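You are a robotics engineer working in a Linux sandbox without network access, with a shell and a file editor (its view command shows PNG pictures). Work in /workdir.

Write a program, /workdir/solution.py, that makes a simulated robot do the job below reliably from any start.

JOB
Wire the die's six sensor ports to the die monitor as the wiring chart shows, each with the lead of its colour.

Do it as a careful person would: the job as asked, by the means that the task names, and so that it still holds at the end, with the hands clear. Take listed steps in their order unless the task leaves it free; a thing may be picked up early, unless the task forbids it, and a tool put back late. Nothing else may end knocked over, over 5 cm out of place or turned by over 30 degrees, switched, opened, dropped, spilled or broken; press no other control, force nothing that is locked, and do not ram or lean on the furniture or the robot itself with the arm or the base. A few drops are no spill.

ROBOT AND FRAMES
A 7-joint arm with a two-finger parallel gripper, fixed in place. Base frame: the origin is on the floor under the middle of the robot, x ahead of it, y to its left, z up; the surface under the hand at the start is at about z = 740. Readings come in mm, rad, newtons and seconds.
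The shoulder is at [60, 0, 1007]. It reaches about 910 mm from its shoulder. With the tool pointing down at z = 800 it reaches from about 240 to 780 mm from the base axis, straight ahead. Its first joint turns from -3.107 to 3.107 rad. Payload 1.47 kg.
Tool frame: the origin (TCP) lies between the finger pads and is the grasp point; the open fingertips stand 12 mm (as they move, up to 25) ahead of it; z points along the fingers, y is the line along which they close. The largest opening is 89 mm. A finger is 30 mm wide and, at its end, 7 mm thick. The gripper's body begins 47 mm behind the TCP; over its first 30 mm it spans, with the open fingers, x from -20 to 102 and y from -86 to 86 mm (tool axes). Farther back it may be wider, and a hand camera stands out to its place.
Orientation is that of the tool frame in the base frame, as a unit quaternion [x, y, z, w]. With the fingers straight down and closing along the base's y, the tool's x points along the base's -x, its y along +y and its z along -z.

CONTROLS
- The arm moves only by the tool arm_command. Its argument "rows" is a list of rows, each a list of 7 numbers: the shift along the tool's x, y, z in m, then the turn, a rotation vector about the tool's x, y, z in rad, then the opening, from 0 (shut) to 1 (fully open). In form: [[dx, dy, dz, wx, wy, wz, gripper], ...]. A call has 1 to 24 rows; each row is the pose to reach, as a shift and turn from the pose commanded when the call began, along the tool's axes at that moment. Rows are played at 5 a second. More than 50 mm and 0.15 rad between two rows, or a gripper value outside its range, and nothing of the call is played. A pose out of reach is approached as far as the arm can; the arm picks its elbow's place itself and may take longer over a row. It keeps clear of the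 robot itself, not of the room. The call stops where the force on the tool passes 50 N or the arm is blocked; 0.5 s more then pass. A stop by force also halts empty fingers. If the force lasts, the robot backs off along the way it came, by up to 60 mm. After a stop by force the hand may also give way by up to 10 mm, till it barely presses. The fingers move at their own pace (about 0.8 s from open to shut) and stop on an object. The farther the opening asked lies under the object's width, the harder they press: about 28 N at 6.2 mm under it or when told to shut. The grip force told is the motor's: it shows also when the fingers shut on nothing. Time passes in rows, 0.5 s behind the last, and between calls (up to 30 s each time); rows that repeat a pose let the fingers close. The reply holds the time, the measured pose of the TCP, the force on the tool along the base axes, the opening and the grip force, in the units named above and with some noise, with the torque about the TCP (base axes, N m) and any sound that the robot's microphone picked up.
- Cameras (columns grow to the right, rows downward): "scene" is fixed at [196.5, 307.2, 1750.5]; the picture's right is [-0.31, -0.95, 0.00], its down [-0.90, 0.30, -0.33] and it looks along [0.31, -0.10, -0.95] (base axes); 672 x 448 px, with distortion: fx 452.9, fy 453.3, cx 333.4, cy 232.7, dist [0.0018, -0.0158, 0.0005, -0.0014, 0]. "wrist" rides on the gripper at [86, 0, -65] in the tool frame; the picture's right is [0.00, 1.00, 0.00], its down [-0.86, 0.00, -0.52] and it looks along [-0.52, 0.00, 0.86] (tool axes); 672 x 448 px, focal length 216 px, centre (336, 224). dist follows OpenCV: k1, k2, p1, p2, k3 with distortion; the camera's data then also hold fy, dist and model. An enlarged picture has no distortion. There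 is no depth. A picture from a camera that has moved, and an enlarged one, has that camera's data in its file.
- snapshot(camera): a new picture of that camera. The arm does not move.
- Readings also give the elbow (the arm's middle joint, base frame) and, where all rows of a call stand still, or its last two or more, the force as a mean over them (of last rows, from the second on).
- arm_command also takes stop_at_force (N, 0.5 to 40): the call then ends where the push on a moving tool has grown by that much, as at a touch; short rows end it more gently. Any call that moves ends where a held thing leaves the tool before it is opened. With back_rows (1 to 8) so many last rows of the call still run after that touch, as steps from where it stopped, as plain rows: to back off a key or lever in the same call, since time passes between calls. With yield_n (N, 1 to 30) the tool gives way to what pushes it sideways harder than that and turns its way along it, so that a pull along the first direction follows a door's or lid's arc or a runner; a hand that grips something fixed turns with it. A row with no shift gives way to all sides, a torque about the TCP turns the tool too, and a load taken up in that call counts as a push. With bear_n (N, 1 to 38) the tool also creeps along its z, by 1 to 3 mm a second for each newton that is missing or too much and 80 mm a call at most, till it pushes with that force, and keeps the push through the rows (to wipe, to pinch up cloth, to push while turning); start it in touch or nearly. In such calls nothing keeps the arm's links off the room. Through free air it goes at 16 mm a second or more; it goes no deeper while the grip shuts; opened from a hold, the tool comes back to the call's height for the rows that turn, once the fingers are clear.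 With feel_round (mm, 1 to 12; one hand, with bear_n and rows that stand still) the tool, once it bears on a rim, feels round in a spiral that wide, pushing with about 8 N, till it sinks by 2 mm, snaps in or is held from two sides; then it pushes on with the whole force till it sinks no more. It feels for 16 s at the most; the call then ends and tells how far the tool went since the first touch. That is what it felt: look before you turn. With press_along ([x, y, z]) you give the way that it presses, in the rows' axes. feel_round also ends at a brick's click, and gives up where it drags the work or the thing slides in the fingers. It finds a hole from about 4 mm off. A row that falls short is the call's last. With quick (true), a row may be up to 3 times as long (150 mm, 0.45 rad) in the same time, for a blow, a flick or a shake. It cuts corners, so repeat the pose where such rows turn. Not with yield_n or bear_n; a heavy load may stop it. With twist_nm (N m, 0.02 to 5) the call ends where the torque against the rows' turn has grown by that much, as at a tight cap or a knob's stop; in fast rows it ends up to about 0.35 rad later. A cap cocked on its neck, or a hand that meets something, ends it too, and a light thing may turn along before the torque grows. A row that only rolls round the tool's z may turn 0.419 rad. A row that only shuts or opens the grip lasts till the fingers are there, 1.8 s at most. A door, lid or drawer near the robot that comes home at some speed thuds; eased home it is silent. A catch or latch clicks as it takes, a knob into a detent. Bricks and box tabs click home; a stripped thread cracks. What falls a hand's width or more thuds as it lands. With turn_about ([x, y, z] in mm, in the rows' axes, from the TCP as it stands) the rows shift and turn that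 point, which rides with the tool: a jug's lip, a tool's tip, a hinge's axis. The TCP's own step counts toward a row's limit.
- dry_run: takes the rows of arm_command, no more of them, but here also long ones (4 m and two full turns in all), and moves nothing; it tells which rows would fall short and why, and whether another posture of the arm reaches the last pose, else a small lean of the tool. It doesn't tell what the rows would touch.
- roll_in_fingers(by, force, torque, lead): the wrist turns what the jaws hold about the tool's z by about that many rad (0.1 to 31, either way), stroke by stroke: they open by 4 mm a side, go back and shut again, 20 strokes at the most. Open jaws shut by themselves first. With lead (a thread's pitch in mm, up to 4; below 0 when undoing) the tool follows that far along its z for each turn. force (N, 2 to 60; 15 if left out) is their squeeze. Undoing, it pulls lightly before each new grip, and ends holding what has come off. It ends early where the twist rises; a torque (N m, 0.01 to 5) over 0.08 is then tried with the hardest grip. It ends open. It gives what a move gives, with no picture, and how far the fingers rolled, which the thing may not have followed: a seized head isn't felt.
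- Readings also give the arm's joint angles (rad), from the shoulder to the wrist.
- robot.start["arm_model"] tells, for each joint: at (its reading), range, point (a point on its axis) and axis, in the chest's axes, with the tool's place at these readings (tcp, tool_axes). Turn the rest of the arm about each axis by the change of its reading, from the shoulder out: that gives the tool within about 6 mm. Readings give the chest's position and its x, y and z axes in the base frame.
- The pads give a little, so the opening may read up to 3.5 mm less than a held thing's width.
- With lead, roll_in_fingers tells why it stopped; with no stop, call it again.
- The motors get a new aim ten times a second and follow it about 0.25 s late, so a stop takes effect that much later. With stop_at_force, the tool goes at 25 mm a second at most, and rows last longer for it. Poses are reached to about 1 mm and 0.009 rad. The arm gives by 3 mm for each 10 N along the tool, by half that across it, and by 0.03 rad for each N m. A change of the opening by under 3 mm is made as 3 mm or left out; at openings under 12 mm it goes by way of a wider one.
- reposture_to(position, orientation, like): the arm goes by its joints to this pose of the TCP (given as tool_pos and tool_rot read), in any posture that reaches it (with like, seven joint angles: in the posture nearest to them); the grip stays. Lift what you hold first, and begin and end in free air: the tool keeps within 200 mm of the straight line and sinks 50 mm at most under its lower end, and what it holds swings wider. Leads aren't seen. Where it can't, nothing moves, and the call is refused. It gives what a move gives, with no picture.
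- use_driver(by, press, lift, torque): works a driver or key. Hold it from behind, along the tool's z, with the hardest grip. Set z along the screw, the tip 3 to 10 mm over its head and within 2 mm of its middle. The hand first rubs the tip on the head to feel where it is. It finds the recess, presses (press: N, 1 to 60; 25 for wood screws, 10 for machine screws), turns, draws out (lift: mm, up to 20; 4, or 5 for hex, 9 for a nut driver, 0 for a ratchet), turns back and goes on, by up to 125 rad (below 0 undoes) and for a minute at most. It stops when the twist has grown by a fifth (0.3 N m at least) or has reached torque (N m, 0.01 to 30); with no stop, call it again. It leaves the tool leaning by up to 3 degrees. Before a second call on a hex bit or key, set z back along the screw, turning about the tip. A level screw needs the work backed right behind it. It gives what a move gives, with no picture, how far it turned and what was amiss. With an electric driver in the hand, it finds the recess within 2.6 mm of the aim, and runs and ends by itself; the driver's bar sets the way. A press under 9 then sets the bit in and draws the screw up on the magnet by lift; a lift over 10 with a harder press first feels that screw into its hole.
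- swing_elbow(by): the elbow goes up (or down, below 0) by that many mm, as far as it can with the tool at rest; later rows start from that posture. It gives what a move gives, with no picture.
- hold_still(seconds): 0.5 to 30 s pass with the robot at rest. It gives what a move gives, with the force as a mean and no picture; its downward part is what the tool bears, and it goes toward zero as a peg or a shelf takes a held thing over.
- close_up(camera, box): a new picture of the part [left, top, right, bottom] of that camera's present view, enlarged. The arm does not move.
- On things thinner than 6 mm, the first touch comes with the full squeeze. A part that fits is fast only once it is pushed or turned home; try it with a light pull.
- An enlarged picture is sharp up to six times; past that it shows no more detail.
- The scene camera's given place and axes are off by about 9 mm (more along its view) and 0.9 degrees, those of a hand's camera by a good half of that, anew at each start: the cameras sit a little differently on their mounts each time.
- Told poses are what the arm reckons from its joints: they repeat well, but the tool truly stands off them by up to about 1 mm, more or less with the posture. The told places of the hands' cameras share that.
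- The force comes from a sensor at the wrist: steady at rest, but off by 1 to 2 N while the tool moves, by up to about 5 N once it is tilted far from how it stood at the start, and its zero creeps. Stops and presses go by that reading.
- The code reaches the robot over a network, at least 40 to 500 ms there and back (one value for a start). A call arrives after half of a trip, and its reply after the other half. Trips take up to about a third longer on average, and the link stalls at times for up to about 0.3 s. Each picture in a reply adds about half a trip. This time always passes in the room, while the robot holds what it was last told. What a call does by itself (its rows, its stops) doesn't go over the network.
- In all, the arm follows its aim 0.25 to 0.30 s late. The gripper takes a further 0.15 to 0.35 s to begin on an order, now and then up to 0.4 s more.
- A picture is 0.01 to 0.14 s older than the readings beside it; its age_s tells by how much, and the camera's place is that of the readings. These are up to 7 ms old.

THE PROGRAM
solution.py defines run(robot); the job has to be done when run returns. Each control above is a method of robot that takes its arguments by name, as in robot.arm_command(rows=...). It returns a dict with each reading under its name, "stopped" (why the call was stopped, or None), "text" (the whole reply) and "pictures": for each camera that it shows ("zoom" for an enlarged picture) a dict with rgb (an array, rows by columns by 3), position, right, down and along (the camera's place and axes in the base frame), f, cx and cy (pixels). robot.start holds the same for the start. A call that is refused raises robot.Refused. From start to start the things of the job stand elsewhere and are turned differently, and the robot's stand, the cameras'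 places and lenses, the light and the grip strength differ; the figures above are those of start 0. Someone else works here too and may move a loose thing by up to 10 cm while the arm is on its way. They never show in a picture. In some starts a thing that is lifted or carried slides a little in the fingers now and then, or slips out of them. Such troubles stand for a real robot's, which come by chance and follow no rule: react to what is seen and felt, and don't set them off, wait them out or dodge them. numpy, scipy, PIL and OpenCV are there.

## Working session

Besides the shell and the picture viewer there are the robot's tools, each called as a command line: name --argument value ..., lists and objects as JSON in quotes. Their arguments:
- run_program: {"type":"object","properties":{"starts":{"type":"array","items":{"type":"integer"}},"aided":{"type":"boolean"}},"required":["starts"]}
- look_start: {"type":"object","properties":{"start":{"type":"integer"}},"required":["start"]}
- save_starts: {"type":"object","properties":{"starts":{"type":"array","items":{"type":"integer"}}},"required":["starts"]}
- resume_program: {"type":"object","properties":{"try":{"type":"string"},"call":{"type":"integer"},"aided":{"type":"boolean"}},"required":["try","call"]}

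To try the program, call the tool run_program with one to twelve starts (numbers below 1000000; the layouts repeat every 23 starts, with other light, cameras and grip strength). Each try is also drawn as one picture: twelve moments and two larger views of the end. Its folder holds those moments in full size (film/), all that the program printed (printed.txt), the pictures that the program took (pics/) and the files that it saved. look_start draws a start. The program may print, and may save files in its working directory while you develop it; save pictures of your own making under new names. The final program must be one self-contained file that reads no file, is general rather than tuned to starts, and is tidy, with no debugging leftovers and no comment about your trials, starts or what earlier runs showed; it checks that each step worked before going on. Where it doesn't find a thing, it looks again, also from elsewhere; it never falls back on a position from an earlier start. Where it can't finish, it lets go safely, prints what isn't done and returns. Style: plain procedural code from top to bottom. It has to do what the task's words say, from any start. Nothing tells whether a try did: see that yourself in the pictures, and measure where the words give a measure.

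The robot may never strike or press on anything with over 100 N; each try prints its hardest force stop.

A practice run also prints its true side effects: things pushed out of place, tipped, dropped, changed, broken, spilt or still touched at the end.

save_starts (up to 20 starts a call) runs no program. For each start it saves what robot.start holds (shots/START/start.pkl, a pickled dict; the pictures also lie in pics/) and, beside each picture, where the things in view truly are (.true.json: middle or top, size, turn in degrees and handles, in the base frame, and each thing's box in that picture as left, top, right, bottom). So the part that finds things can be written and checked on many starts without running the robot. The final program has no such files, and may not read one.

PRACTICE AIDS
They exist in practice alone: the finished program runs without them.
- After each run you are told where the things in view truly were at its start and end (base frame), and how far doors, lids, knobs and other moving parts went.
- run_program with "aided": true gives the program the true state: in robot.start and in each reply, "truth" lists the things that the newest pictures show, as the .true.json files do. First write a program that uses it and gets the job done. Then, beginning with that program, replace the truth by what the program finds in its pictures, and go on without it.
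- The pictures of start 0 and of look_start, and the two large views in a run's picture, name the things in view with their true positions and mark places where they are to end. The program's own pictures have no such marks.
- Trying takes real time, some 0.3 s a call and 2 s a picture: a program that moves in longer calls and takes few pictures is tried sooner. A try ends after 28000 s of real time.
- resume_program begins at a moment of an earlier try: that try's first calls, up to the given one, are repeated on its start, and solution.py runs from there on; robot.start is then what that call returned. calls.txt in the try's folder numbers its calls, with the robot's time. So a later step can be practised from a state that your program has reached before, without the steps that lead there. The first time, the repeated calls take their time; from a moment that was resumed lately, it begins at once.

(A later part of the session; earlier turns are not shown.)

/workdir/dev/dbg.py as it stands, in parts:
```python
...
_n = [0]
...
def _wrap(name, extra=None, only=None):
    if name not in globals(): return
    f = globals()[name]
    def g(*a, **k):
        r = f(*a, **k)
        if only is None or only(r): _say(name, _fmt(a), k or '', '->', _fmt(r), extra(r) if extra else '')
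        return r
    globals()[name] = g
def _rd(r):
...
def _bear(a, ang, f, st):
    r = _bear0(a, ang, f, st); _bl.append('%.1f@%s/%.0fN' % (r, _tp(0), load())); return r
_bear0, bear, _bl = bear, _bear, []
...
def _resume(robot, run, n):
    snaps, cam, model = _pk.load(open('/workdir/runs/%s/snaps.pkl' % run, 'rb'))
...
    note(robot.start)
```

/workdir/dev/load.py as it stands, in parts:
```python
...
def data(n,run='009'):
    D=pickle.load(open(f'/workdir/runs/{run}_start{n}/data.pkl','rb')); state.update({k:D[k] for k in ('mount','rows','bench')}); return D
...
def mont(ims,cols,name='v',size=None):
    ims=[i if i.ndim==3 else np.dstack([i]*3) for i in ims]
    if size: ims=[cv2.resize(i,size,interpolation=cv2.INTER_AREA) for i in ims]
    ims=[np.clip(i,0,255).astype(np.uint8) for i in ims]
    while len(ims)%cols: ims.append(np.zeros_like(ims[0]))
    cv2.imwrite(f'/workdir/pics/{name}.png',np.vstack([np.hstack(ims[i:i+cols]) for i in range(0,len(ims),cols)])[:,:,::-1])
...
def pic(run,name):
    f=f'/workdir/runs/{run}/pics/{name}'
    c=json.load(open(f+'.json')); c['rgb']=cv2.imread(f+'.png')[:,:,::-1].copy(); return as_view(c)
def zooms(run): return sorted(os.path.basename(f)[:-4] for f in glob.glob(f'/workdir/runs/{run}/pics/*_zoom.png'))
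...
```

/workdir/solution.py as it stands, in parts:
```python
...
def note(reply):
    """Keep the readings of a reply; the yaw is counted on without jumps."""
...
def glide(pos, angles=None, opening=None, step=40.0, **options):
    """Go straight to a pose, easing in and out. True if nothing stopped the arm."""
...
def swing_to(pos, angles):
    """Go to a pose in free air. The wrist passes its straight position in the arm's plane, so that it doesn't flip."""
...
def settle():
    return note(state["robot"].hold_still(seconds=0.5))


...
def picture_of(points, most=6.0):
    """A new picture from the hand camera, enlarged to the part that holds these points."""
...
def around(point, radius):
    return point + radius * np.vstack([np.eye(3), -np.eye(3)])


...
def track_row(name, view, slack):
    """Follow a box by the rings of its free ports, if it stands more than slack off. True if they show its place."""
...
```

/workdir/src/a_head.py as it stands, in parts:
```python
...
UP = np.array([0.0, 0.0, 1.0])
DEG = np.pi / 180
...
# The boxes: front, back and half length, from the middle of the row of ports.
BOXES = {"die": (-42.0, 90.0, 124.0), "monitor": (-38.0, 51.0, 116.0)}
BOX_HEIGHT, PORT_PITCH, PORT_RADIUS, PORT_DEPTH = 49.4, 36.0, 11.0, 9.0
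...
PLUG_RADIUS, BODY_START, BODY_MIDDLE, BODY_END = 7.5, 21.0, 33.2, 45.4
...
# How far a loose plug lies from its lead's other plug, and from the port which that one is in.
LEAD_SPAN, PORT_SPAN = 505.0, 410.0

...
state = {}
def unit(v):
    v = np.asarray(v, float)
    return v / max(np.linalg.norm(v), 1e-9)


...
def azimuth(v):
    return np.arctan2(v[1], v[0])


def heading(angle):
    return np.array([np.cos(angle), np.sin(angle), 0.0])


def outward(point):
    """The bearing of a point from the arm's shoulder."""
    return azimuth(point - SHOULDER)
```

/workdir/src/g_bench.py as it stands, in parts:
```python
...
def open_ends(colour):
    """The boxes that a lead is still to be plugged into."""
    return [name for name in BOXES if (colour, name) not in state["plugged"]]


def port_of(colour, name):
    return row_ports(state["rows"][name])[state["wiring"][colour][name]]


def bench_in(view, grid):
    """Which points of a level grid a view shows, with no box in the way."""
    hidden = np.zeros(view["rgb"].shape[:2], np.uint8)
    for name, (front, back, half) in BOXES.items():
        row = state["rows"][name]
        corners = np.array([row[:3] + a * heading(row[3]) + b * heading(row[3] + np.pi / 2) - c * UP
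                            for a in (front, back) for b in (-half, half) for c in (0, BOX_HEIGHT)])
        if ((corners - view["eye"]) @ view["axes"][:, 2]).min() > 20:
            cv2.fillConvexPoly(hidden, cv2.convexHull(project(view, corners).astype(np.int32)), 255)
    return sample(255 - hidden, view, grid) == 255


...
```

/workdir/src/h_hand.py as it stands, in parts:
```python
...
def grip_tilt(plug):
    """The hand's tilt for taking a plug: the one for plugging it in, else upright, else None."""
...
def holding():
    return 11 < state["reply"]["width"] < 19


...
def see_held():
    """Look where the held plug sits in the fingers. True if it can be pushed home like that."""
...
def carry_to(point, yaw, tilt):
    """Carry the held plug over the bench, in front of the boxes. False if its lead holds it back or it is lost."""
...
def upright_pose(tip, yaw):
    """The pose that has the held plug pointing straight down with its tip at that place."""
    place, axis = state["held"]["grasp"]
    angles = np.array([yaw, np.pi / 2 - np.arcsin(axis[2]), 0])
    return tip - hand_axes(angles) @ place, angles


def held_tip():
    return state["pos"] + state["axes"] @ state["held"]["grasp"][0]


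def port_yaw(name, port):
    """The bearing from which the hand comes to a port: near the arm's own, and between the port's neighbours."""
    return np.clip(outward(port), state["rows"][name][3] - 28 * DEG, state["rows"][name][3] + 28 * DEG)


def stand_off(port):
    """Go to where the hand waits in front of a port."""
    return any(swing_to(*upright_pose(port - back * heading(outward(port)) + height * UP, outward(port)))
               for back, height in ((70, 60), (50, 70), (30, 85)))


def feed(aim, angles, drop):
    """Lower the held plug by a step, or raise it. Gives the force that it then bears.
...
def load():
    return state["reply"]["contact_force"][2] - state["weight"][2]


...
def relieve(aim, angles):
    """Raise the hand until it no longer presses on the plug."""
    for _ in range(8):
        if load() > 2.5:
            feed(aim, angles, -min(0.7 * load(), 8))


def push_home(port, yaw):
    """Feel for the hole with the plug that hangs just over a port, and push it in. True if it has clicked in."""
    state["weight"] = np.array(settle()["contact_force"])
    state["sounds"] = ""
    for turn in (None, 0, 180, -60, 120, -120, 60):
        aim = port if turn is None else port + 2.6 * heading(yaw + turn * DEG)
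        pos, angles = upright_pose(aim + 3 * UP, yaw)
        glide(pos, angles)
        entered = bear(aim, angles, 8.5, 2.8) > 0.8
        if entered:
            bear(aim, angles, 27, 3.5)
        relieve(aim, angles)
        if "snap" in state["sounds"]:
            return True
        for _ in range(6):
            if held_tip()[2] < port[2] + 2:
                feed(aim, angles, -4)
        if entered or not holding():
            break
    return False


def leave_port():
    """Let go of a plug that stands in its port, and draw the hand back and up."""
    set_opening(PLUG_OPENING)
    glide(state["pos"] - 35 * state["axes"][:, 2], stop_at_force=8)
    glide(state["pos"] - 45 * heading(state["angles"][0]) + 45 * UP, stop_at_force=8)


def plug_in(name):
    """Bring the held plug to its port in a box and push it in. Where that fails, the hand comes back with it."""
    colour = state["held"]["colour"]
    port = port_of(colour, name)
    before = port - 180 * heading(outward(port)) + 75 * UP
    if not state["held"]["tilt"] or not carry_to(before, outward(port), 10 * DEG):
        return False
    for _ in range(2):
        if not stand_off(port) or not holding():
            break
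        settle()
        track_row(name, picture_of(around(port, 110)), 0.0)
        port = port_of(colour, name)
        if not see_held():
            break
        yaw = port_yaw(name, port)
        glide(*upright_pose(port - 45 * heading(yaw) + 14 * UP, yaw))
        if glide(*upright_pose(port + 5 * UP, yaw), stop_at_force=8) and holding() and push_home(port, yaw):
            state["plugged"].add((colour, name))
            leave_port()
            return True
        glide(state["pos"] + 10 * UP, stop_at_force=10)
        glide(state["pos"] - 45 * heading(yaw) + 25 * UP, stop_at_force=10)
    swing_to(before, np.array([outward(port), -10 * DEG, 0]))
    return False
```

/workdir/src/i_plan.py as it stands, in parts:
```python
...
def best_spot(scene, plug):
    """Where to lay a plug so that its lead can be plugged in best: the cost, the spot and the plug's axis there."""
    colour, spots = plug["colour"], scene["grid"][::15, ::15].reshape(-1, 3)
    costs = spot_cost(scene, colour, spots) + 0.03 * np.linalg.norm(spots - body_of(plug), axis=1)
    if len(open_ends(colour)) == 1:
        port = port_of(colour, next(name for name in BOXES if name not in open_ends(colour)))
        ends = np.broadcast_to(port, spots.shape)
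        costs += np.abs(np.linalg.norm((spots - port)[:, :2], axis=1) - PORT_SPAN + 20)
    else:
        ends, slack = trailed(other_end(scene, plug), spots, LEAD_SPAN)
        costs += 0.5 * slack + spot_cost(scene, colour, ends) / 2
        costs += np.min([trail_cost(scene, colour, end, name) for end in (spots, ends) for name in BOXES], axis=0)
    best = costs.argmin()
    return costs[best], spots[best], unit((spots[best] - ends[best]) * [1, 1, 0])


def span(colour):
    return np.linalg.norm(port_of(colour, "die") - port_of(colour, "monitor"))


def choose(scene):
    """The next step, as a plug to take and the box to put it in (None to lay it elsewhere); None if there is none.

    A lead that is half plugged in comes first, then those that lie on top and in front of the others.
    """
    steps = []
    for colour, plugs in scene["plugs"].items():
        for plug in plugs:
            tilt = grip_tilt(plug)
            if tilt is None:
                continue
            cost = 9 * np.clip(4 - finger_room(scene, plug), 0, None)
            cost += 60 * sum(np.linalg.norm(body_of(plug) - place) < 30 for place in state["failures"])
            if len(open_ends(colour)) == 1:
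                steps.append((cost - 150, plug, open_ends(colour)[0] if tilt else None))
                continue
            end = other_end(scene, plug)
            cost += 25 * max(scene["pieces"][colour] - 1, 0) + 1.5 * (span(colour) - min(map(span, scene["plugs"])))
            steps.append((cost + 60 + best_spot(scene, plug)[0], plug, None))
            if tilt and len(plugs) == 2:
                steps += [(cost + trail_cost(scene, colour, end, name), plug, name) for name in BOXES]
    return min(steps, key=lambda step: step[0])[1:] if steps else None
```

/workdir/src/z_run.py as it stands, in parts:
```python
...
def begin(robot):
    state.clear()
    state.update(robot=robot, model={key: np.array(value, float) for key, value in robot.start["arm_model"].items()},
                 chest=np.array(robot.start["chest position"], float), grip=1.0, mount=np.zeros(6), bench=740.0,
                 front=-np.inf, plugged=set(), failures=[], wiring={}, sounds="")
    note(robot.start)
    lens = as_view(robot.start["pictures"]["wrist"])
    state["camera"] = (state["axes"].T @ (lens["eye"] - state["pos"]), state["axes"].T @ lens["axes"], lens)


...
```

```bash
cd /workdir && cat dev/dbg.py dev/lg.py dev/load.py dev/exp5.py; ls runs; nproc
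```

```text
import pickle as _pk, time as _tm
np.set_printoptions(precision=1, suppress=True, linewidth=220)
_log = open('log.txt', 'w')
_n = [0]
def _say(*a):
    print(_n[0], '%.0fs' % state.get('reply', {}).get('time', 0), *a, file=_log, flush=True)
def _fmt(x):
    if isinstance(x, dict):
        if 'tip' in x: return '<%s %s %.0f %s>' % (x['colour'], np.round(body_of(x), 1), azimuth(x['axis']) / DEG, ' '.join('%s=%.2f' % (k[:3], x[k]) for k in ('score', 'share', 'height') if k in x))
        if 'plugs' in x: return 'scene(%s)' % ' '.join('%s%d/%d' % (c[0], len(p), x['pieces'][c]) for c, p in x['plugs'].items())
        if 'rgb' in x: return 'view'
        if 'tool_pos' in x: return 'reply'
        return str(x)
    if isinstance(x, (tuple, list)): return '(' + ', '.join(_fmt(v) for v in x) + ')'
    if isinstance(x, np.ndarray): return np.array2string(x, precision=2 if np.abs(x).max() < 4 else 1)
    if isinstance(x, float): return '%.2f' % x
    return str(x)
def _wrap(name, extra=None, only=None):
    if name not in globals(): return
    f = globals()[name]
    def g(*a, **k):
        r = f(*a, **k)
        if only is None or only(r): _say(name, _fmt(a), k or '', '->', _fmt(r), extra(r) if extra else '')
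        return r
    globals()[name] = g
def _rd(r):
    q = state['reply']; return 'pos %s F %s w %s stop %s heard %s' % (state['pos'], q['contact_force'], q['width'], str(q['stopped'])[8:60], q.get('heard'))
for _f in ('choose', 'look_closely', 'plug_in', 'lay', 'survey_bench', 'carry_to', 'free_box', 'trapped_lead', 'seating', 'check_ports', 'reseat', 'unplug', 'shove'): _wrap(_f)
_wrap('take', lambda r: (_fmt(state.get('held')), state['reply']['width']) if r else _rd(r))
_see0 = see_held
_wrap('see_held', lambda r: '%s tilt %.1f match %.2f' % (state['held']['grasp'][0], np.arcsin(state['held']['grasp'][1][2]) / DEG, state['held'].get('match', 0)))
_wrap('press', lambda r: 'tip-port %s ' % (held_tip() - min((p for n in BOXES for p in row_ports(state['rows'][n])), key=lambda p: np.linalg.norm(p - held_tip()))) + _rd(r))
def _tp(r):
    port = min((p for n in BOXES for p in row_ports(state['rows'][n])), key=lambda p: np.linalg.norm(p - held_tip()))
    d = held_tip() - port; y = state['angles'][0]
    return np.array([d @ heading(y), d @ heading(y + np.pi / 2), d[2]])
def _bear(a, ang, f, st):
    r = _bear0(a, ang, f, st); _bl.append('%.1f@%s/%.0fN' % (r, _tp(0), load())); return r
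_bear0, bear, _bl = bear, _bear, []
def _after(r):
    out = ' '.join(_bl); _bl.clear()
    if r:
        g = state['held']['grasp']; _see0(); out += ' seen %s tilt %.1f' % (_tp(0), np.arcsin(state['held']['grasp'][1][2]) / DEG); state['held']['grasp'] = g
    return out
_wrap('push_home', _after)
_wrap('glide', lambda r: (_rd(r), state['reply']['joint angles']), lambda r: not r and not (state['pos'][2] < 775 and state['reply']['stopped']))
_wrap('hop', _rd, lambda r: not r)
_wrap('track_row', lambda r: _fmt(list(state['rows'].values())), lambda r: not r)
_wrap('survey_ports', lambda r: (_fmt(state['mount'] * [1, 1, 1, 57.3, 57.3, 57.3]), _fmt([v * [1, 1, 1, 57.3, 180] for v in state.get('rows', {}).values()])))
_wrap('calibrate'); _wrap('read_chart')
class _R:
    def __init__(s, r): s.r = r; s.Refused = r.Refused; s.start = r.start
    def __getattr__(s, k):
        f = getattr(s.r, k)
        def g(**a):
            try: q = f(**a)
            except s.r.Refused as e:
                _say('REFUSED', k, _fmt(np.array(a.get('position', [0.]))), str(e)[:100]); raise
            _n[0] += 1
            if q.get('heard') and q.get('heard') != 'snap': _say('HEARD', k, q.get('heard'))
            if 'width' in q: _snaps[_n[0]] = {k: (set(v) if isinstance(v, set) else dict(v) if k in ('rows', 'held') else list(v) if isinstance(v, list) else v) for k, v in state.items() if k not in ('robot', 'reply', 'camera', 'model')}
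            return q
        return g
_snaps = {}
_bad = [0]
class _Abort(Exception): pass
def _count(name):
    f = globals()[name]
    def g(*a, **k):
        r = f(*a, **k)
        if not r:
            _bad[0] += 1
            if _bad[0] >= globals().get('_MAXBAD', 5): raise _Abort
        return r
    globals()[name] = g
for _f in ('take', 'plug_in', 'lay'): _count(_f)
def _dump(name, obj): _pk.dump(obj, open(name + '.pkl', 'wb'))
def _things(r):
    t = r.get('truth') or []
    return t['things'] if isinstance(t, dict) else t
_run0 = run
def run(robot):
    t = _tm.time()
    try: globals().get('_main', _run0)(_R(robot))
    except _Abort: print('aborted')
    finally:
        _dump('snaps', (_snaps, state.get('camera'), state.get('model')))
        print('plugged', len(state['plugged']), 'bad', _bad[0], 'real %.0f' % (_tm.time() - t))
def _resume(robot, run, n):
    snaps, cam, model = _pk.load(open('/workdir/runs/%s/snaps.pkl' % run, 'rb'))
    state['sounds'] = ''; state.update(snaps[n]); state.update(robot=robot, camera=cam, model=model); _n[0] = n
    note(robot.start)
import sys,re
def lg(run,full=False,lo=0,hi=99999):
    out=[]
    for l in open(f'/workdir/runs/{run}/log.txt'):
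        l=re.sub(r'scene\([^)]*\)| sco=[0-9.]+|in row \d+: ','',l.rstrip()); l=re.sub(r'\((\'|")\{\'colour.*','',l); l=re.sub(r' +',' ',l).replace('[ ','[').replace(' ]',']')
        l=l.replace('the force on the tool changed by as much as','force')
        n=int(l.split()[0]); w=l.split()[2]
        if not lo<=n<=hi: continue
        if w in ('calibrate','read_chart','survey_bench'): continue
        if w=='track_row' and not full: continue
        if w in('carry_to','take','plug_in','see_held') and '-> True' in l and not full: continue
        if w=='look_closely' and 'None' not in l and not full: continue
        l=re.sub(r'^(\d+) \d+s ',r'\1 ',l); l=re.sub(r'push_home \(.*?\) -> ','push ',l).replace('choose () -> ','')
        out.append(l[:200])
    return out
if __name__=='__main__':
    a=sys.argv[1:]
    for r in a[0].split(','): print('==',r); print('\n'.join(lg(r,len(a)>1 and a[1]=='f',*map(int,a[2:]))))
import glob,pickle,sys,os
src=''.join(open(f).read() for f in sorted(glob.glob('/workdir/src/*.py')))
exec(compile(src,'src','exec'))
np.set_printoptions(precision=2, suppress=True, linewidth=200)
_s=pickle.load(open('/workdir/shots/0/start.pkl','rb'))
state.update(model={k: np.array(v, float) for k, v in _s["arm_model"].items()},chest=np.array(_s["chest position"], float),mount=np.zeros(6),bench=740.)
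def data(n,run='009'):
    D=pickle.load(open(f'/workdir/runs/{run}_start{n}/data.pkl','rb')); state.update({k:D[k] for k in ('mount','rows','bench')}); return D
STARTS=[0,11,13,14,15,16,17,18,19,21,22,29]
def mont(ims,cols,name='v',size=None):
    ims=[i if i.ndim==3 else np.dstack([i]*3) for i in ims]
    if size: ims=[cv2.resize(i,size,interpolation=cv2.INTER_AREA) for i in ims]
    ims=[np.clip(i,0,255).astype(np.uint8) for i in ims]
    while len(ims)%cols: ims.append(np.zeros_like(ims[0]))
    cv2.imwrite(f'/workdir/pics/{name}.png',np.vstack([np.hstack(ims[i:i+cols]) for i in range(0,len(ims),cols)])[:,:,::-1])
import json
def pic(run,name):
    f=f'/workdir/runs/{run}/pics/{name}'
    c=json.load(open(f+'.json')); c['rgb']=cv2.imread(f+'.png')[:,:,::-1].copy(); return as_view(c)
def zooms(run): return sorted(os.path.basename(f)[:-4] for f in glob.glob(f'/workdir/runs/{run}/pics/*_zoom.png'))
def true_plugs(D):
    out=[]
    for t in D['truth']:
        if not t['name'].endswith('plug'): continue
        c=np.array(t['centre']); lead=[l for l in D['truth'] if l['name']==t['name'].replace('plug','lead')][0]
        y=t['yaw']*DEG; d=np.array([-np.sin(y),np.cos(y),0]); d*=np.sign(d@(c-np.array(lead['centre'])))
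        out.append((t['name'].split()[0],c,d))
    return out
def at_call(run,n):
    calls=[int(l.split()[0]) for l in open(f'/workdir/runs/{run}/calls.txt') if 'close_up' in l]
    zs=sorted(zooms(run),key=lambda s:int(s.split('_')[0]))
    k=max(i for i,c in enumerate(calls) if c<=n)
    return pic(run,zs[k])
def restore(run,n):
    snaps,cam,model=pickle.load(open(f'/workdir/runs/{run}/snaps.pkl','rb'))
    state.update(snaps[min(k for k in snaps if k>=n)]); state['camera']=cam
def show(items,cols=3,size=(600,400),gain=1.4):
    ims=[]
    for run,n in items:
        im=np.clip(at_call(run,n)['rgb']*gain,0,255).astype(np.uint8); cv2.putText(im,f'{run[4:]} {n}',(5,25),0,0.8,(255,0,255),2); ims.append(im)
    mont(ims,cols,size=size)
def overheads(run):
    out=[]; done=0
    for l in open(f'/workdir/runs/{run}/log.txt'):
        if ' survey_bench ' not in l: continue
        n=int(l.split()[0])
        try: restore(run,n-2)
        except Exception: continue
        fin=[c for c in COLOURS if not open_ends(c)]
        if len(fin)>done:
            done=len(fin); m=boxes_middle(); g=level_grid(m+[20,0,0],110,310,1.4); top=np.zeros(g.shape,np.uint8)
            for k in (n-1,n):
                v=at_call(run,k); sh=sample(np.full(v['rgb'].shape[:2],255,np.uint8),v,g)==255; top[sh]=sample(v['rgb'],v,g)[sh]
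            top=np.clip(top*(150/np.median(top)),0,255).astype(np.uint8); cv2.putText(top,f'{run[:3]}/{run[9:]} {n}',(3,14),0,0.5,(255,0,255),1); out.append(top)
    return out
def sheet(runs,cols=4,first=0):
    ims=[]
    for r in runs:
        o=overheads(r)[first:first+cols]; ims+=o+[np.zeros((158,443,3),np.uint8)]*(cols-len(o))
    mont(ims,cols,size=(443,158))
def _main(robot):
    _resume(robot, '015_start10', 51)
    name='die'; colour=state['held']['colour']
    track_row(name, picture_of(around(port_of(colour,name), 110)), 0.0)
    port=port_of(colour,name); see_held(); yaw=port_yaw(name,port)
    glide(*upright_pose(port - 45 * heading(yaw) + 25 * UP, yaw))
    for off in ((0,0),(2,0),(-2,0),(0,2),(0,-2),(3,0),(-3,0),(0,3),(0,-3),(0,4.5),(0,0.01)):
        aim=port+[*off,0]
        pos,ang=upright_pose(aim + 2.5 * UP, yaw)
        glide(pos+8*UP,ang); glide(pos,ang)
        F0=np.array(settle()['contact_force']); out=[]; F=np.zeros(3); fw=heading(outward(port))
        for k in range(12):
            ax=state['axes']; step=2.5 if k<4 else 3.5
            err=(aim-held_tip())@fw
            d=-step*UP+fw*(0.8*err-0.2*step*(k>0))+0.15*(F@np.cross(UP,fw))*np.cross(UP,fw)
            turn=Rotation.from_matrix(ax.T@hand_axes(ang)).as_rotvec()*[0,0.8,0]
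            r=play([[*(ax.T@d/1000),*turn,state['grip']]]*3,turn_about=state['held']['grasp'][0].tolist())
            F=r['contact_force']-F0
            out.append('%s|%s'%(np.round(held_tip()-port,1),np.round(F)))
            if r.get('heard') or F[2]>(9 if off!=(0,0.01) else 28): break
        print(off,r.get('heard'),' '.join(out[1:]).replace('. ',' ').replace('  ',' '))
        if r.get('heard'): break
        glide(state['pos']+15*UP); see_held(); print('   tilt %.1f'%(np.arcsin(state['held']['grasp'][1][2])/DEG),state['held']['grasp'][0])
    out=[]
    for k in range(20):
        ax=state['axes']; d=2.5*(UP+0.2*fw)
        r=play([[*(ax.T@d/1000),0,0,0,state['grip']]]*3); out.append('%.1f:%.0f%s'%((held_tip()-port)[2],r['contact_force'][2]-F0[2],r.get('heard') or ''))
        if r.get('heard'): break
    print(out)
003_start0
004_start8
005_start8
006_start8
007_start8
008_start8
009_start0
009_start11
009_start13
009_start14
009_start15
009_start16
009_start17
009_start18
009_start19
009_start21
009_start22
009_start29
010_start18
010_start22
010_start6
011_start17
011_start18
011_start22
012_start0
012_start1
012_start10
012_start11
012_start2
012_start3
012_start4
012_start5
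012_start6
012_start7
012_start8
012_start9
013_start1
013_start7
014_start10
014_start8
015_start0
015_start10
015_start2
015_start8
016_start10
017_start10
018_start0
018_start10
018_start2
018_start8
2
```

```bash
cd /workdir && ls runs/018_start2 | head -20; ls runs/018_start2/film; cat runs/018_start2/printed.txt | tail -20; python3 dev/lg.py 018_start2 | cut -c1-170 | head -60
```

```text
calls.txt
film
film.png
log.txt
pics
printed.txt
snaps.pkl
solution.py
00_0s.png
01_34s.png
02_61s.png
03_101s.png
04_156s.png
05_227s.png
06_283s.png
07_402s.png
08_564s.png
09_737s.png
10_819s.png
11_921s.png
plugged 12 bad 1 real 603
== 018_start2
25 survey_ports () -> True ('[-6.2 -2.4 2.8 -0.7 0.1 -0.1]', '([578. -9.4 790.4 3.4 -0.1], [586.6 264.9 790.1 -1.8 0.1])')
38 (<yellow [450.7 334.3 748.2] 75>, monitor)
68 push True 3.3@[0.3 -1.5 -2.8]/9N 5.5@[-0.3 -1.6 -8.3]/15N seen [0.7 -1.6 -9.3] tilt 28.3
76 (<yellow [440. -186.4 748.2] -113>, die)
104 push True 3.7@[0.2 -1.1 -4.7]/12N 4.6@[-0.9 -1.2 -9.3]/14N seen [0.8 -1.3 -8.9] tilt 27.0
112 (<red [508.1 -156. 748.2] -90>, None)
128 lay ([347.1 -287. 748.2], [-0.25 -0.97 0.]) -> True
133 (<red [471.2 230.3 748.2] 82>, monitor)
161 push True 2.2@[0.3 -1.8 -3.]/9N 5.6@[0.3 -1.7 -8.5]/10N seen [0.6 -1.7 -9.4] tilt 26.6
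169 (<red [350.3 -204.1 748.2] -135>, die)
197 push True 2.7@[0.4 -0.7 -4.4]/11N 4.8@[-0.3 -1. -9.2]/13N seen [0.8 -1. -9.2] tilt 27.3
205 (<blue [317.3 431.9 748.2] 90>, monitor)
235 push True 2.6@[0.3 -0.8 -3.3]/11N 5.1@[0.3 -1. -8.5]/11N seen [0.5 -1. -9.4] tilt 25.9
243 (<blue [359.4 6.6 748.2] -135>, die)
271 push True 3.1@[0.3 -0.8 -4.6]/10N 4.7@[-0.2 -0.9 -9.3]/14N seen [0.9 -1.1 -9.3] tilt 28.5
279 (<green [447.9 -112.7 748.2] -75>, die)
307 push True 3.1@[0.3 -0.8 -4.3]/11N 4.9@[-0.4 -1. -9.2]/13N seen [0.8 -1. -8.6] tilt 28.1
315 (<green [407.3 355.5 748.2] 120>, monitor)
330 see_held () -> False [-20.3 0.5 39.4] tilt 24.8 match 0.81
332 plug_in (monitor) -> False
338 lay ([467.3 342.8 748.2], [-0.29 0.96 -0.]) -> True
343 (<green [450.4 353.1 748.2] 127>, None)
358 lay ([467.2 342.7 748.2], [-0.29 0.96 -0.]) -> True
363 (<green [463.4 345. 748.2] 112>, monitor)
393 push True 2.9@[0.2 -1.5 -3.8]/9N 5.5@[0.2 -1.3 -9.4]/14N seen [0.4 -1.2 -8.7] tilt 25.5
401 (<white [420.2 410.9 748.2] 97>, monitor)
428 push True 3.6@[0.1 -0.9 -3.]/9N 5.3@[-0.7 -1.4 -8.4]/10N seen [0.7 -1.2 -9.4] tilt 26.6
436 (<white [520.2 -155.7 748.2] -83>, None)
452 lay ([407.2 -137. 748.2], [-0.45 -0.89 -0.]) -> True
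457 (<white [405.5 -140. 748.2] -120>, die)
485 push True 2.8@[0.5 -0.9 -4.4]/10N 5.1@[-1.2 -1.2 -9.4]/14N seen [1.3 -1.1 -8.8] tilt 28.8
493 (<orange [365.2 370.9 748.2] 90>, monitor)
522 push True 2.6@[0.5 -1.1 -3.7]/10N 4.9@[-0.1 -1.6 -8.6]/12N seen [0.3 -1.7 -8.8] tilt 26.2
530 (<orange [377.5 -109.5 748.2] -128>, die)
558 push True 4.8@[-0.5 -1.5 -5.4]/11N 4.6@[-0.8 -1.7 -10.]/10N seen [1.1 -1.8 -10.] tilt 27.6
```

View /workdir/start0/pics/000_scene.png

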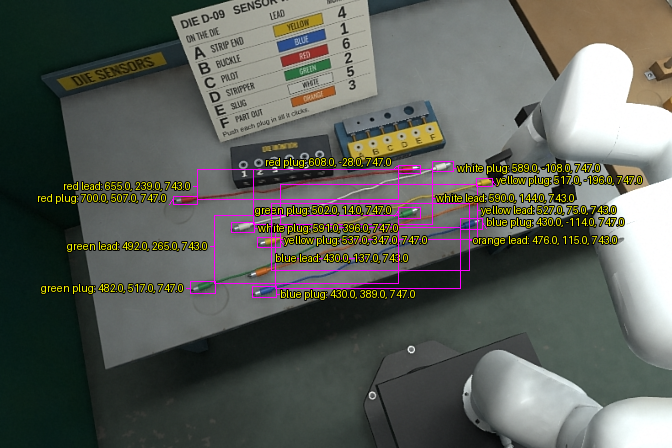

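View /workdir/runs/018_start2/film.png

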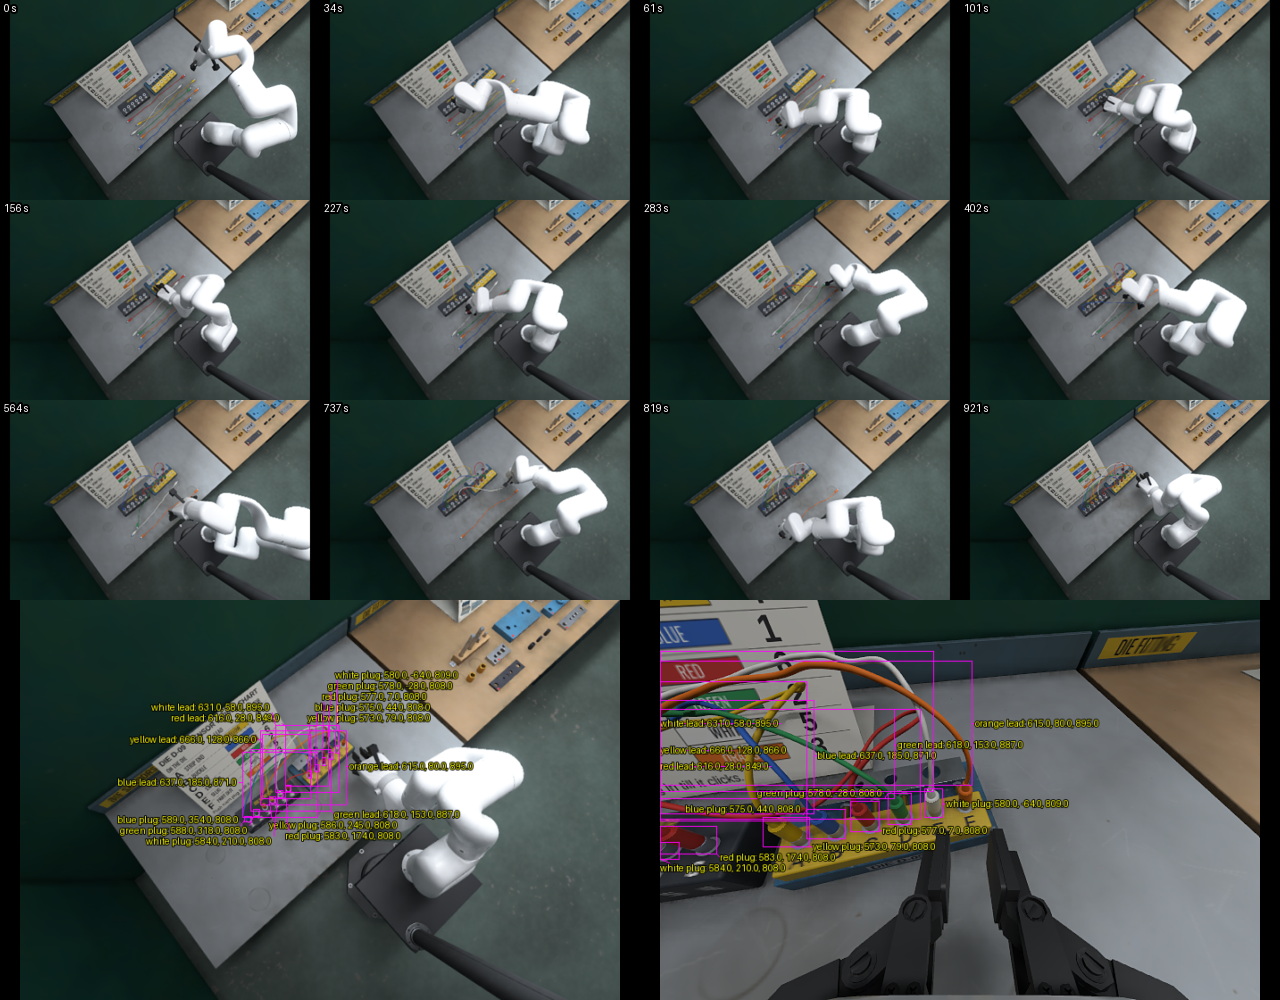

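```bash
cd /workdir && cp -r src src_018 && python3 - <<'E'
import re
p='src/h_hand.py'; s=open(p).read()
a=s.index('def push_home'); b=s.index('def leave_port')
s=s[:a]+'''def push_home(port, yaw, force):
    """Feel for the hole with the plug that hangs just over a port, and push it in. True if it has clicked in."""
    state["weight"] = np.array(settle()["contact_force"])
    state["sounds"] = ""
    aside = heading(outward(port) + np.pi / 2)
    for turn in (None, 0, 180, -60, 120, -120, 60):
        aim = port + state["aside"] * aside + (0 if turn is None else 2.6 * heading(yaw + turn * DEG))
        pos, angles = upright_pose(aim + 3 * UP, yaw)
        glide(pos, angles)
        entered = bear(aim, angles, 8.5, 2.8) > 0.8
        if entered:
            bear(aim, angles, force, 3.5)
        relieve(aim, angles)
        if "snap" in state["sounds"]:
            state["aside"] = (state["aside"] + np.clip((held_tip() - port) @ aside, -2, 2)) / 2
            return True
        for _ in range(6):
            if held_tip()[2] < port[2] + 2:
                feed(aim, angles, -4)
        if entered or not holding():
            break
    return False


def sweep(port, yaw, way):
    """Brush a cable off a port with the held plug's pin, backward (1) or forward (-1)."""
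    along = way * heading(yaw)
    for place in (-20 * along + 14 * UP, -20 * along + 1.5 * UP, 25 * along + 1.5 * UP, 8 * UP):
        glide(*upright_pose(port + place, yaw), step=8, stop_at_force=4)


'''+s[b:]
a=s.index('def plug_in')
s=s[:a]+'''def lift_over(port, anchor):
    """Lift the held plug high before its port, so that its cable clears the plugs between there and its other end."""
    height = np.sqrt(max(ARCH_SPAN ** 2 - np.sum((port - anchor) ** 2), 130 ** 2))
    glide(port - 110 * heading(outward(port)) + height * UP, [outward(port), 12 * DEG, 0], stop_at_force=7)
    glide(port - 20 * heading(outward(port)) + height * UP, [outward(port), 20 * DEG, 0], stop_at_force=7)


def plug_in(name):
    """Bring the held plug to its port in a box and push it in. Where that fails, the hand comes back with it."""
    colour = state["held"]["colour"]
    port = port_of(colour, name)
    before = port - 180 * heading(outward(port)) + 75 * UP
    if not state["held"]["tilt"] or not carry_to(before, outward(port), 10 * DEG):
        return False
    if len(open_ends(colour)) == 1:
        lift_over(port, anchor_of(colour))
    for way in (0, 1, -1):
        if not stand_off(port) or not holding():
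            break
        settle()
        track_row(name, picture_of(around(port, 110)), 0.0)
        port = port_of(colour, name)
        if not see_held():
            break
        yaw = port_yaw(name, port)
        glide(*upright_pose(port - 45 * heading(yaw) + 14 * UP, yaw))
        if way:
            sweep(port, yaw, way)
            see_held()
        if glide(*upright_pose(port + 5 * UP, yaw), stop_at_force=8) and holding() and push_home(port, yaw, 21 + 6 * abs(way)):
            state["plugged"].add((colour, name))
            leave_port()
            return True
        glide(state["pos"] + 10 * UP, stop_at_force=10)
        glide(state["pos"] - 45 * heading(yaw) + 25 * UP, stop_at_force=10)
    swing_to(before, np.array([outward(port), -10 * DEG, 0]))
    return False


'''
open(p,'w').write(s)
p='src/a_head.py'; s=open(p).read()
s=s.replace('''LEAD_SPAN, PORT_SPAN = 505.0, 410.0''','''LEAD_SPAN, PORT_SPAN, ARCH_SPAN = 505.0, 410.0, 380.0''')
s=s.replace('"die": (-42.0, 90.0, 124.0)','"die": (-38.0, 90.0, 122.0)')
open(p,'w').write(s)
p='src/g_bench.py'; s=open(p).read()
s=s.replace('''def bench_in(''','''def anchor_of(colour):
    """The port that a half plugged lead is in."""
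    return port_of(colour, next(name for name in BOXES if name not in open_ends(colour)))


def bench_in(''')
open(p,'w').write(s)
p='src/i_plan.py'; s=open(p).read()
s=s.replace('''        port = port_of(colour, next(name for name in BOXES if name not in open_ends(colour)))
        ends = np.broadcast_to(port, spots.shape)
        costs += np.abs(np.linalg.norm((spots - port)[:, :2], axis=1) - PORT_SPAN + 20)''','''        ends = np.broadcast_to(anchor_of(colour), spots.shape)
        costs += np.abs(np.linalg.norm((spots - ends)[:, :2], axis=1) - PORT_SPAN + 20)''')
s=s.replace('1.5 * (span(colour) - min(map(span, scene["plugs"])))','1.5 * (max(map(span, scene["plugs"])) - span(colour))')
s=s.replace('''    best = costs.argmin()
    return costs[best], spots[best], unit((spots[best] - ends[best]) * [1, 1, 0])''','''    for best in costs.argsort()[:200:4]:
        axis = unit((spots[best] - ends[best]) * [1, 1, 0])
        swivelled = [heading(azimuth(axis) + turn * DEG) for turn in (-30, 30)]
        if all(grip_tilt({"tip": spots[best] + BODY_MIDDLE * way, "axis": way}) for way in swivelled):
            break
    return costs[best], spots[best], axis''')
open(p,'w').write(s)
p='src/z_run.py'; s=open(p).read()
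s=s.replace('sounds="")','sounds="", aside=0.0)')
open(p,'w').write(s)
p='dev/dbg.py'; s=open(p).read()
s=s.replace("def _bear(a, ang, f, st):","_wrap('sweep', lambda r: _rd(r))\ndef _bear(a, ang, f, st):")
open(p,'w').write(s)
E
cat src/*.py dev/dbg.py > solution.py && python3 -c "
exec(open('dev/load.py').read())
import time
D=data(2,'012'); print(D.keys())
"
```

```text
dict_keys(['views', 'miss', 'mount', 'rows', 'bench', 'camera', 'chart', 'over', 'truth'])
```

```bash
cd /workdir && python3 dev/lg.py 018_start10,018_start8 f | grep -v "look_closely\|carry_to\|push True\|track_row" | grep -B3 -A2 "push False" | cut -c1-150 | head -40; sed -n 1,3p runs/018_start10/calls.txt
```

```text
303 (<blue [431.1 95.2 747.4] -90>, die)
312 take (<blue [431.1 95.2 747.4] -90>) -> True 
318 see_held () -> True [-28.7 0.7 39.2] tilt 24.6 match 0.72
341 push False 7.4@[-0.2 -1.3 -4.9]/9N 11.2@[-1.7 -1.8 -16.1]/29N
347 see_held () -> False [-19.2 0.7 35.9] tilt 27.4 match 0.74
349 plug_in (die) -> False
--
352 (<white [423.3 574.8 746.8] 135>, die)
361 take (<white [423.3 574.8 746.8] 135>) -> True 
367 see_held () -> True [-27. 0.5 39.5] tilt 25.1 match 0.77
386 push False 4.3@[0.1 -1.3 -5.4]/12N 3.5@[-0.8 -2. -8.8]/28N
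392 see_held () -> True [-24.1 0.5 39.8] tilt 27.8 match 0.78
411 push False 3.8@[0.2 -1.4 -4.8]/12N 2.5@[-1. -1.8 -7.3]/29N
415 plug_in (die) -> False
421 lay ([449.7 591.4 746.8], [-0.55 0.83 -0.]) -> True
426 (<white [446.7 592.1 746.8] 120>, die)
435 take (<white [446.7 592.1 746.8] 120>) -> True 
441 see_held () -> True [-26. 0.4 38.3] tilt 25.1 match 0.75
459 push False 2.9@[0.2 -1. -3.8]/11N 3.1@[-1.2 -1.5 -7.]/28N
465 see_held () -> True [-24.2 0.4 39.3] tilt 27.7 match 0.77
484 push False 2.5@[0.6 -1.1 -3.5]/9N 3.5@[-0.7 -1.5 -7.]/28N
488 plug_in (die) -> False
494 lay ([449.7 591.4 746.8], [-0.55 0.83 -0.]) -> True
499 (<white [452.6 593. 746.8] 120>, die)
508 take (<white [452.6 593. 746.8] 120>) -> True 
514 see_held () -> True [-25.8 0.4 37.9] tilt 24.7 match 0.76
532 push False 3.3@[0.4 -1.3 -3.1]/9N 3.4@[-1.1 -1.7 -6.5]/28N
538 see_held () -> True [-24.6 0.4 38.6] tilt 26.2 match 0.77
557 push False 2.9@[0.4 -0.9 -4.]/10N 2.6@[0. -1.6 -6.7]/30N
561 plug_in (die) -> False
567 lay ([449.9 591.2 746.8], [-0.55 0.83 -0.]) -> True
572 (<white [450.9 592.9 746.8] 120>, die)
581 take (<white [450.9 592.9 746.8] 120>) -> True 
587 see_held () -> True [-26.6 0.5 38.9] tilt 24.8 match 0.75
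606 push False 3.1@[0.6 -1.2 -4.6]/10N 3.6@[-0.7 -1.9 -8.2]/28N
612 see_held () -> True [-24.2 0.5 39.5] tilt 27.6 match 0.77
631 push False 2.8@[0.6 -1.2 -4.1]/9N 3.4@[-0.9 -2. -7.5]/31N
635 plug_in (die) -> False
641 lay ([449.9 591.2 746.8], [-0.55 0.83 -0.]) -> True
646 (<white [451.8 592.1 746.8] 120>, die)
1 3.0 s reposture_to
2 4.2 s hold_still
3 4.4 s close_up
```

```bash
cd /workdir && cat > dev/exp6.py <<'E'
def _main(robot):
    for run, n in (('018_start10', 312), ('018_start8', 361)):
        snaps = _pk.load(open('/workdir/runs/%s/snaps.pkl' % run, 'rb'))[0]
        if np.linalg.norm(snaps[n + 1]['pos'] - robot.start['tool_pos']) < 3: break
    _resume(robot, run, n + 1); _n[0] = n; state['aside'] = -1.0
    note(robot.start)
    print(plug_in('die'))
E
cat src/*.py dev/dbg.py dev/exp6.py > solution.py; sed -n 310,314p runs/018_start10/calls.txt;  sed -n 359,362p runs/018_start8/calls.txt
```

```text
310 522.9 s arm_command
311 524.4 s arm_command
312 526.5 s arm_command
313 530.9 s arm_command
314 532.8 s reposture_to
359 667.2 s arm_command
360 669.0 s arm_command
361 671.2 s arm_command
362 695.4 s arm_command
```

resume_program --try "018_start10" --call 312

```text
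start 10: the program ran to its end; ended at 603 s after 52 calls; force stops 0; side effects: none; picture: runs/019_start10/film.png
truly, at the start (base frame, mm): yellow lead middle [489.0, 328.0, 743.0]; yellow plug middle [508.0, 599.0, 747.0], turned -4.0 degrees; yellow plug middle [469.0, 57.0, 747.0], turned 176.0 degrees; blue lead middle [432.0, 339.0, 743.0]; blue plug middle [433.0, 591.0, 747.0], turned 180.0 degrees; blue plug middle [431.0, 87.0, 747.0], turned 0.0 degrees; red lead middle [562.0, 209.0, 743.0]; red plug middle [558.0, 481.0, 747.0], turned 1.0 degrees; red plug middle [564.0, -63.0, 747.0], turned -179.0 degrees; green lead middle [451.0, 208.0, 743.0]; green plug middle [458.0, 459.0, 747.0], turned -2.0 degrees; green plug middle [443.0, -44.0, 747.0], turned 179.0 degrees; white lead middle [506.0, 227.0, 743.0]; white plug middle [505.0, 478.0, 747.0], turned 0.0 degrees; white plug middle [508.0, -25.0, 747.0], turned -179.0 degrees; orange lead middle [394.0, 219.0, 743.0]
truly, at the end (base frame, mm): yellow lead middle [724.0, 288.0, 879.0]; yellow plug middle [655.0, 349.0, 808.0], turned 46.0 degrees; yellow plug middle [625.0, 169.0, 809.0], turned -166.0 degrees; blue lead middle [552.0, 290.0, 799.0]; blue plug middle [416.0, 478.0, 748.0], turned 28.0 degrees; blue plug middle [625.0, 133.0, 808.0], turned -161.0 degrees; red lead middle [655.0, 168.0, 834.0]; red plug middle [636.0, 278.0, 808.0], turned 24.0 degrees; red plug middle [626.0, 97.0, 808.0], turned 132.0 degrees; green lead middle [452.0, 208.0, 743.0]; green plug middle [464.0, 459.0, 748.0], turned 177.0 degrees; green plug middle [446.0, -44.0, 748.0], turned -3.0 degrees; white lead middle [689.0, 183.0, 889.0]; white plug middle [646.0,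 314.0, 808.0], turned 92.0 degrees; white plug middle [628.0, 25.0, 809.0], turned 162.0 degrees; orange lead middle [394.0, 219.0, 743.0]
True
plugged 7 bad 0 real 56
```

resume_program --try "018_start8" --call 361

```text
start 8: the program ran to its end; ended at 830 s after 81 calls; force stops 0; side effects: none; picture: runs/020_start8/film.png
truly, at the start (base frame, mm): yellow lead middle [486.0, 180.0, 743.0]; yellow plug middle [486.0, 452.0, 747.0], turned 0.0 degrees; yellow plug middle [486.0, -92.0, 747.0], turned -180.0 degrees; blue lead middle [365.0, 168.0, 743.0]; blue plug middle [367.0, 420.0, 747.0], turned 180.0 degrees; blue plug middle [364.0, -84.0, 747.0], turned -1.0 degrees; red lead middle [570.0, 152.0, 743.0]; red plug middle [578.0, 424.0, 747.0], turned -2.0 degrees; red plug middle [559.0, -119.0, 747.0], turned 178.0 degrees; green lead middle [450.0, 169.0, 743.0]; green plug middle [449.0, 420.0, 747.0], turned 0.0 degrees; green plug middle [450.0, -83.0, 747.0], turned -179.0 degrees; white lead middle [550.0, 301.0, 743.0]; white plug middle [562.0, 553.0, 747.0], turned -3.0 degrees; white plug middle [538.0, 50.0, 747.0], turned 178.0 degrees; orange lead middle [420.0, 222.0, 743.0]
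truly, at the end (base frame, mm): yellow lead middle [676.0, 179.0, 817.0]; yellow plug middle [662.0, 301.0, 809.0], turned 23.0 degrees; yellow plug middle [674.0, 130.0, 808.0], turned 152.0 degrees; blue lead middle [664.0, 273.0, 861.0]; blue plug middle [644.0, 408.0, 808.0], turned 113.0 degrees; blue plug middle [664.0, 96.0, 809.0], turned -179.0 degrees; red lead middle [661.0, 68.0, 836.0]; red plug middle [657.0, 60.0, 809.0], turned 36.0 degrees; red plug middle [672.0, 229.0, 809.0], turned 140.0 degrees; green lead middle [448.0, 165.0, 743.0]; green plug middle [449.0, 417.0, 748.0], turned 179.0 degrees; white lead middle [623.0, 163.0, 855.0]; white plug middle [639.0, -10.0, 808.0], turned 32.0 degrees; white plug middle [666.0, 265.0, 808.0], turned -161.0 degrees; orange lead middle [419.0, 222.0, 743.0]; orange plug middle [423.0, 494.0, 748.0], turned 0.0 degrees
True
plugged 8 bad 0 real 120
```

```bash
cd /workdir && python3 dev/lg.py 019_start10,020_start8 f | cut -c1-170; ls runs/020_start8/pics | head -20
```

```text
== 019_start10
313 carry_to ([449.9 92.2 864.7], 0.23, 0.17) -> True
318 see_held () -> True [-28.7 0.7 39.1] tilt 24.5 match 0.72
335 push False 1.3@[0. -3.2 1.5]/9N 10.7@[-0.6 -2.1 -9.2]/21N
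341 see_held () -> True [-24.9 0.8 38.5] tilt 26.9 match 0.74
346 sweep ([625.3 134. 789.7], 0.23, 1) -> None pos [602.8 129.8 837.4] F [0.7, -0.7, -0.4] w 14.7 stop heard None
347 see_held () -> True [-25. 0.8 38.4] tilt 26.8 match 0.78
361 push True 2.9@[0.3 -1.9 -4.]/10N 5.4@[-0.7 -2.1 -9.4]/17N seen [0.9 -2.2 -9.6] tilt 29.7
364 plug_in (die) -> True
== 020_start8
362 carry_to ([458.3 -6.2 863.8], -0.02, 0.17) -> True
368 see_held () -> True [-27. 0.5 39.5] tilt 25.1 match 0.78
384 push False 3.4@[-0.1 -1.2 -4.7]/10N 3.2@[-0.8 -1.5 -7.9]/21N
390 see_held () -> True [-24.4 0.5 40.7] tilt 28.8 match 0.78
395 sweep ([638.2 -9.2 788.8], -0.02, 1) -> None pos [614. -8. 838.] F [-0.1, -0.1, -0.4] w 14.8 stop heard None
396 see_held () -> True [-24.8 0.5 40.8] tilt 28.6 match 0.81
415 push False 3.7@[0.4 -1.3 -5.2]/12N 2.7@[-0.5 -2. -7.9]/28N
421 see_held () -> True [-22.5 0.5 41.3] tilt 31.4 match 0.79
426 sweep ([638.6 -9. 788.8], -0.02, -1) -> None pos [614.8 -8.4 836.9] F [-0.1, -0.3, -0.5] w 14.8 stop heard None
427 see_held () -> True [-23.1 0.5 41.5] tilt 30.9 match 0.79
439 push True 3.0@[0.1 -1.7 -4.6]/9N 5.6@[0.2 -1.7 -10.1]/11N seen [1.2 -1.6 -9.1] tilt 33.5
442 plug_in (die) -> True
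417_zoom.json
417_zoom.png
418_zoom.json
418_zoom.png
440_zoom.json
440_zoom.png
441_zoom.json
441_zoom.png
447_zoom.json
447_zoom.png
472_zoom.json
472_zoom.png
473_zoom.json
473_zoom.png
479_zoom.json
479_zoom.png
492_zoom.json
492_zoom.png
```

```bash
cd /workdir && python3 -c "
exec(open('dev/load.py').read())
ims=[]
for run in ('019_start10','020_start8'):
    z=zooms(run); print(z)
    for k in z[::2][:3]:
        ims.append(np.clip(pic(run,k)['rgb']*1.4,0,255))
mont(ims,3,size=(560,373))
"
```

```text
['362_zoom', '363_zoom', '386_zoom', '387_zoom', '393_zoom', '408_zoom']
['417_zoom', '418_zoom', '440_zoom', '441_zoom', '447_zoom', '472_zoom', '473_zoom', '479_zoom', '492_zoom']
```

View /workdir/pics/v.png

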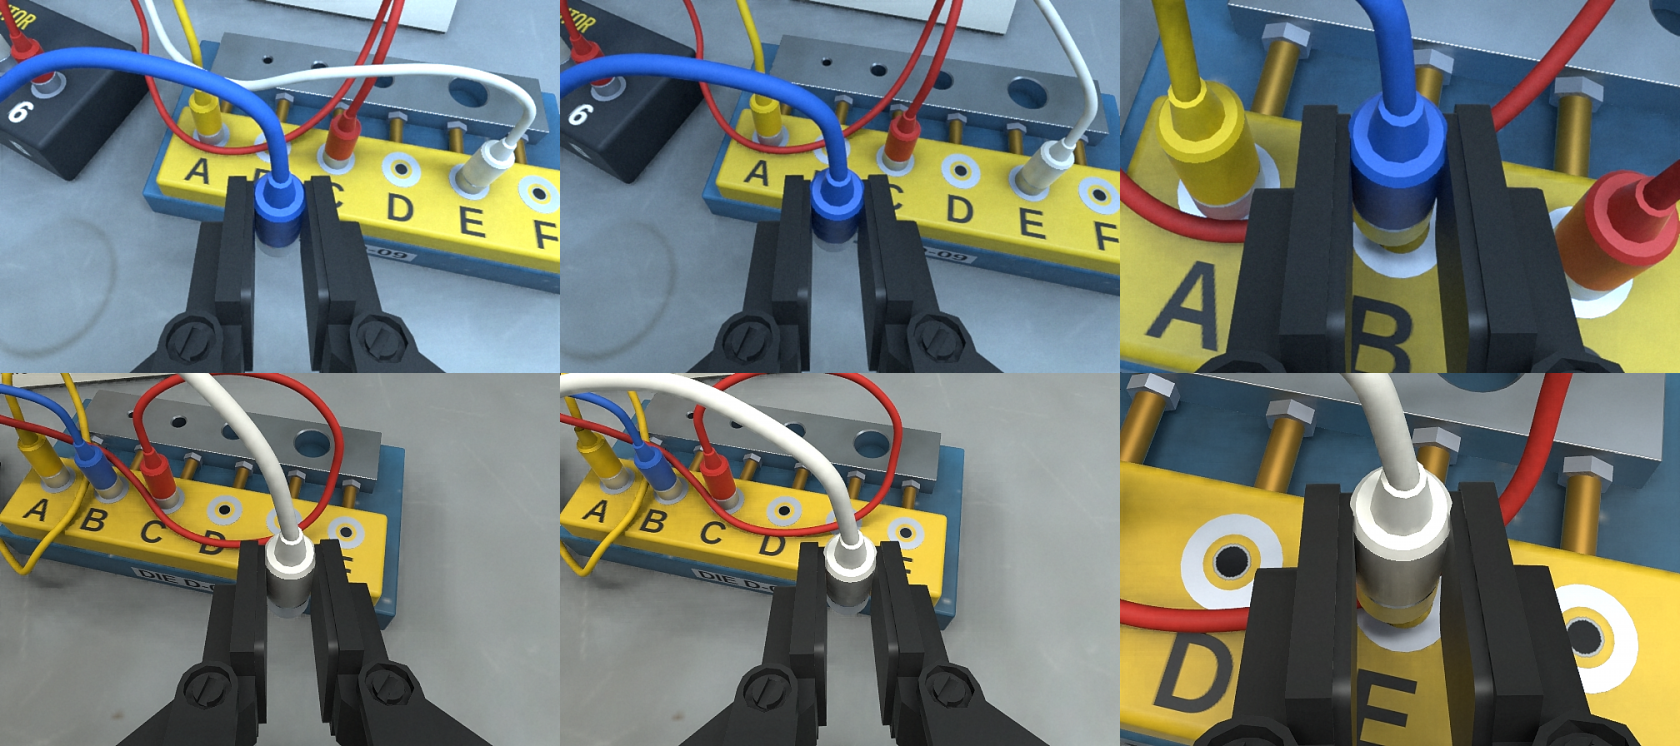

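```bash
cd /workdir && cat src/*.py dev/dbg.py > solution.py
```

```text
(no output)
```

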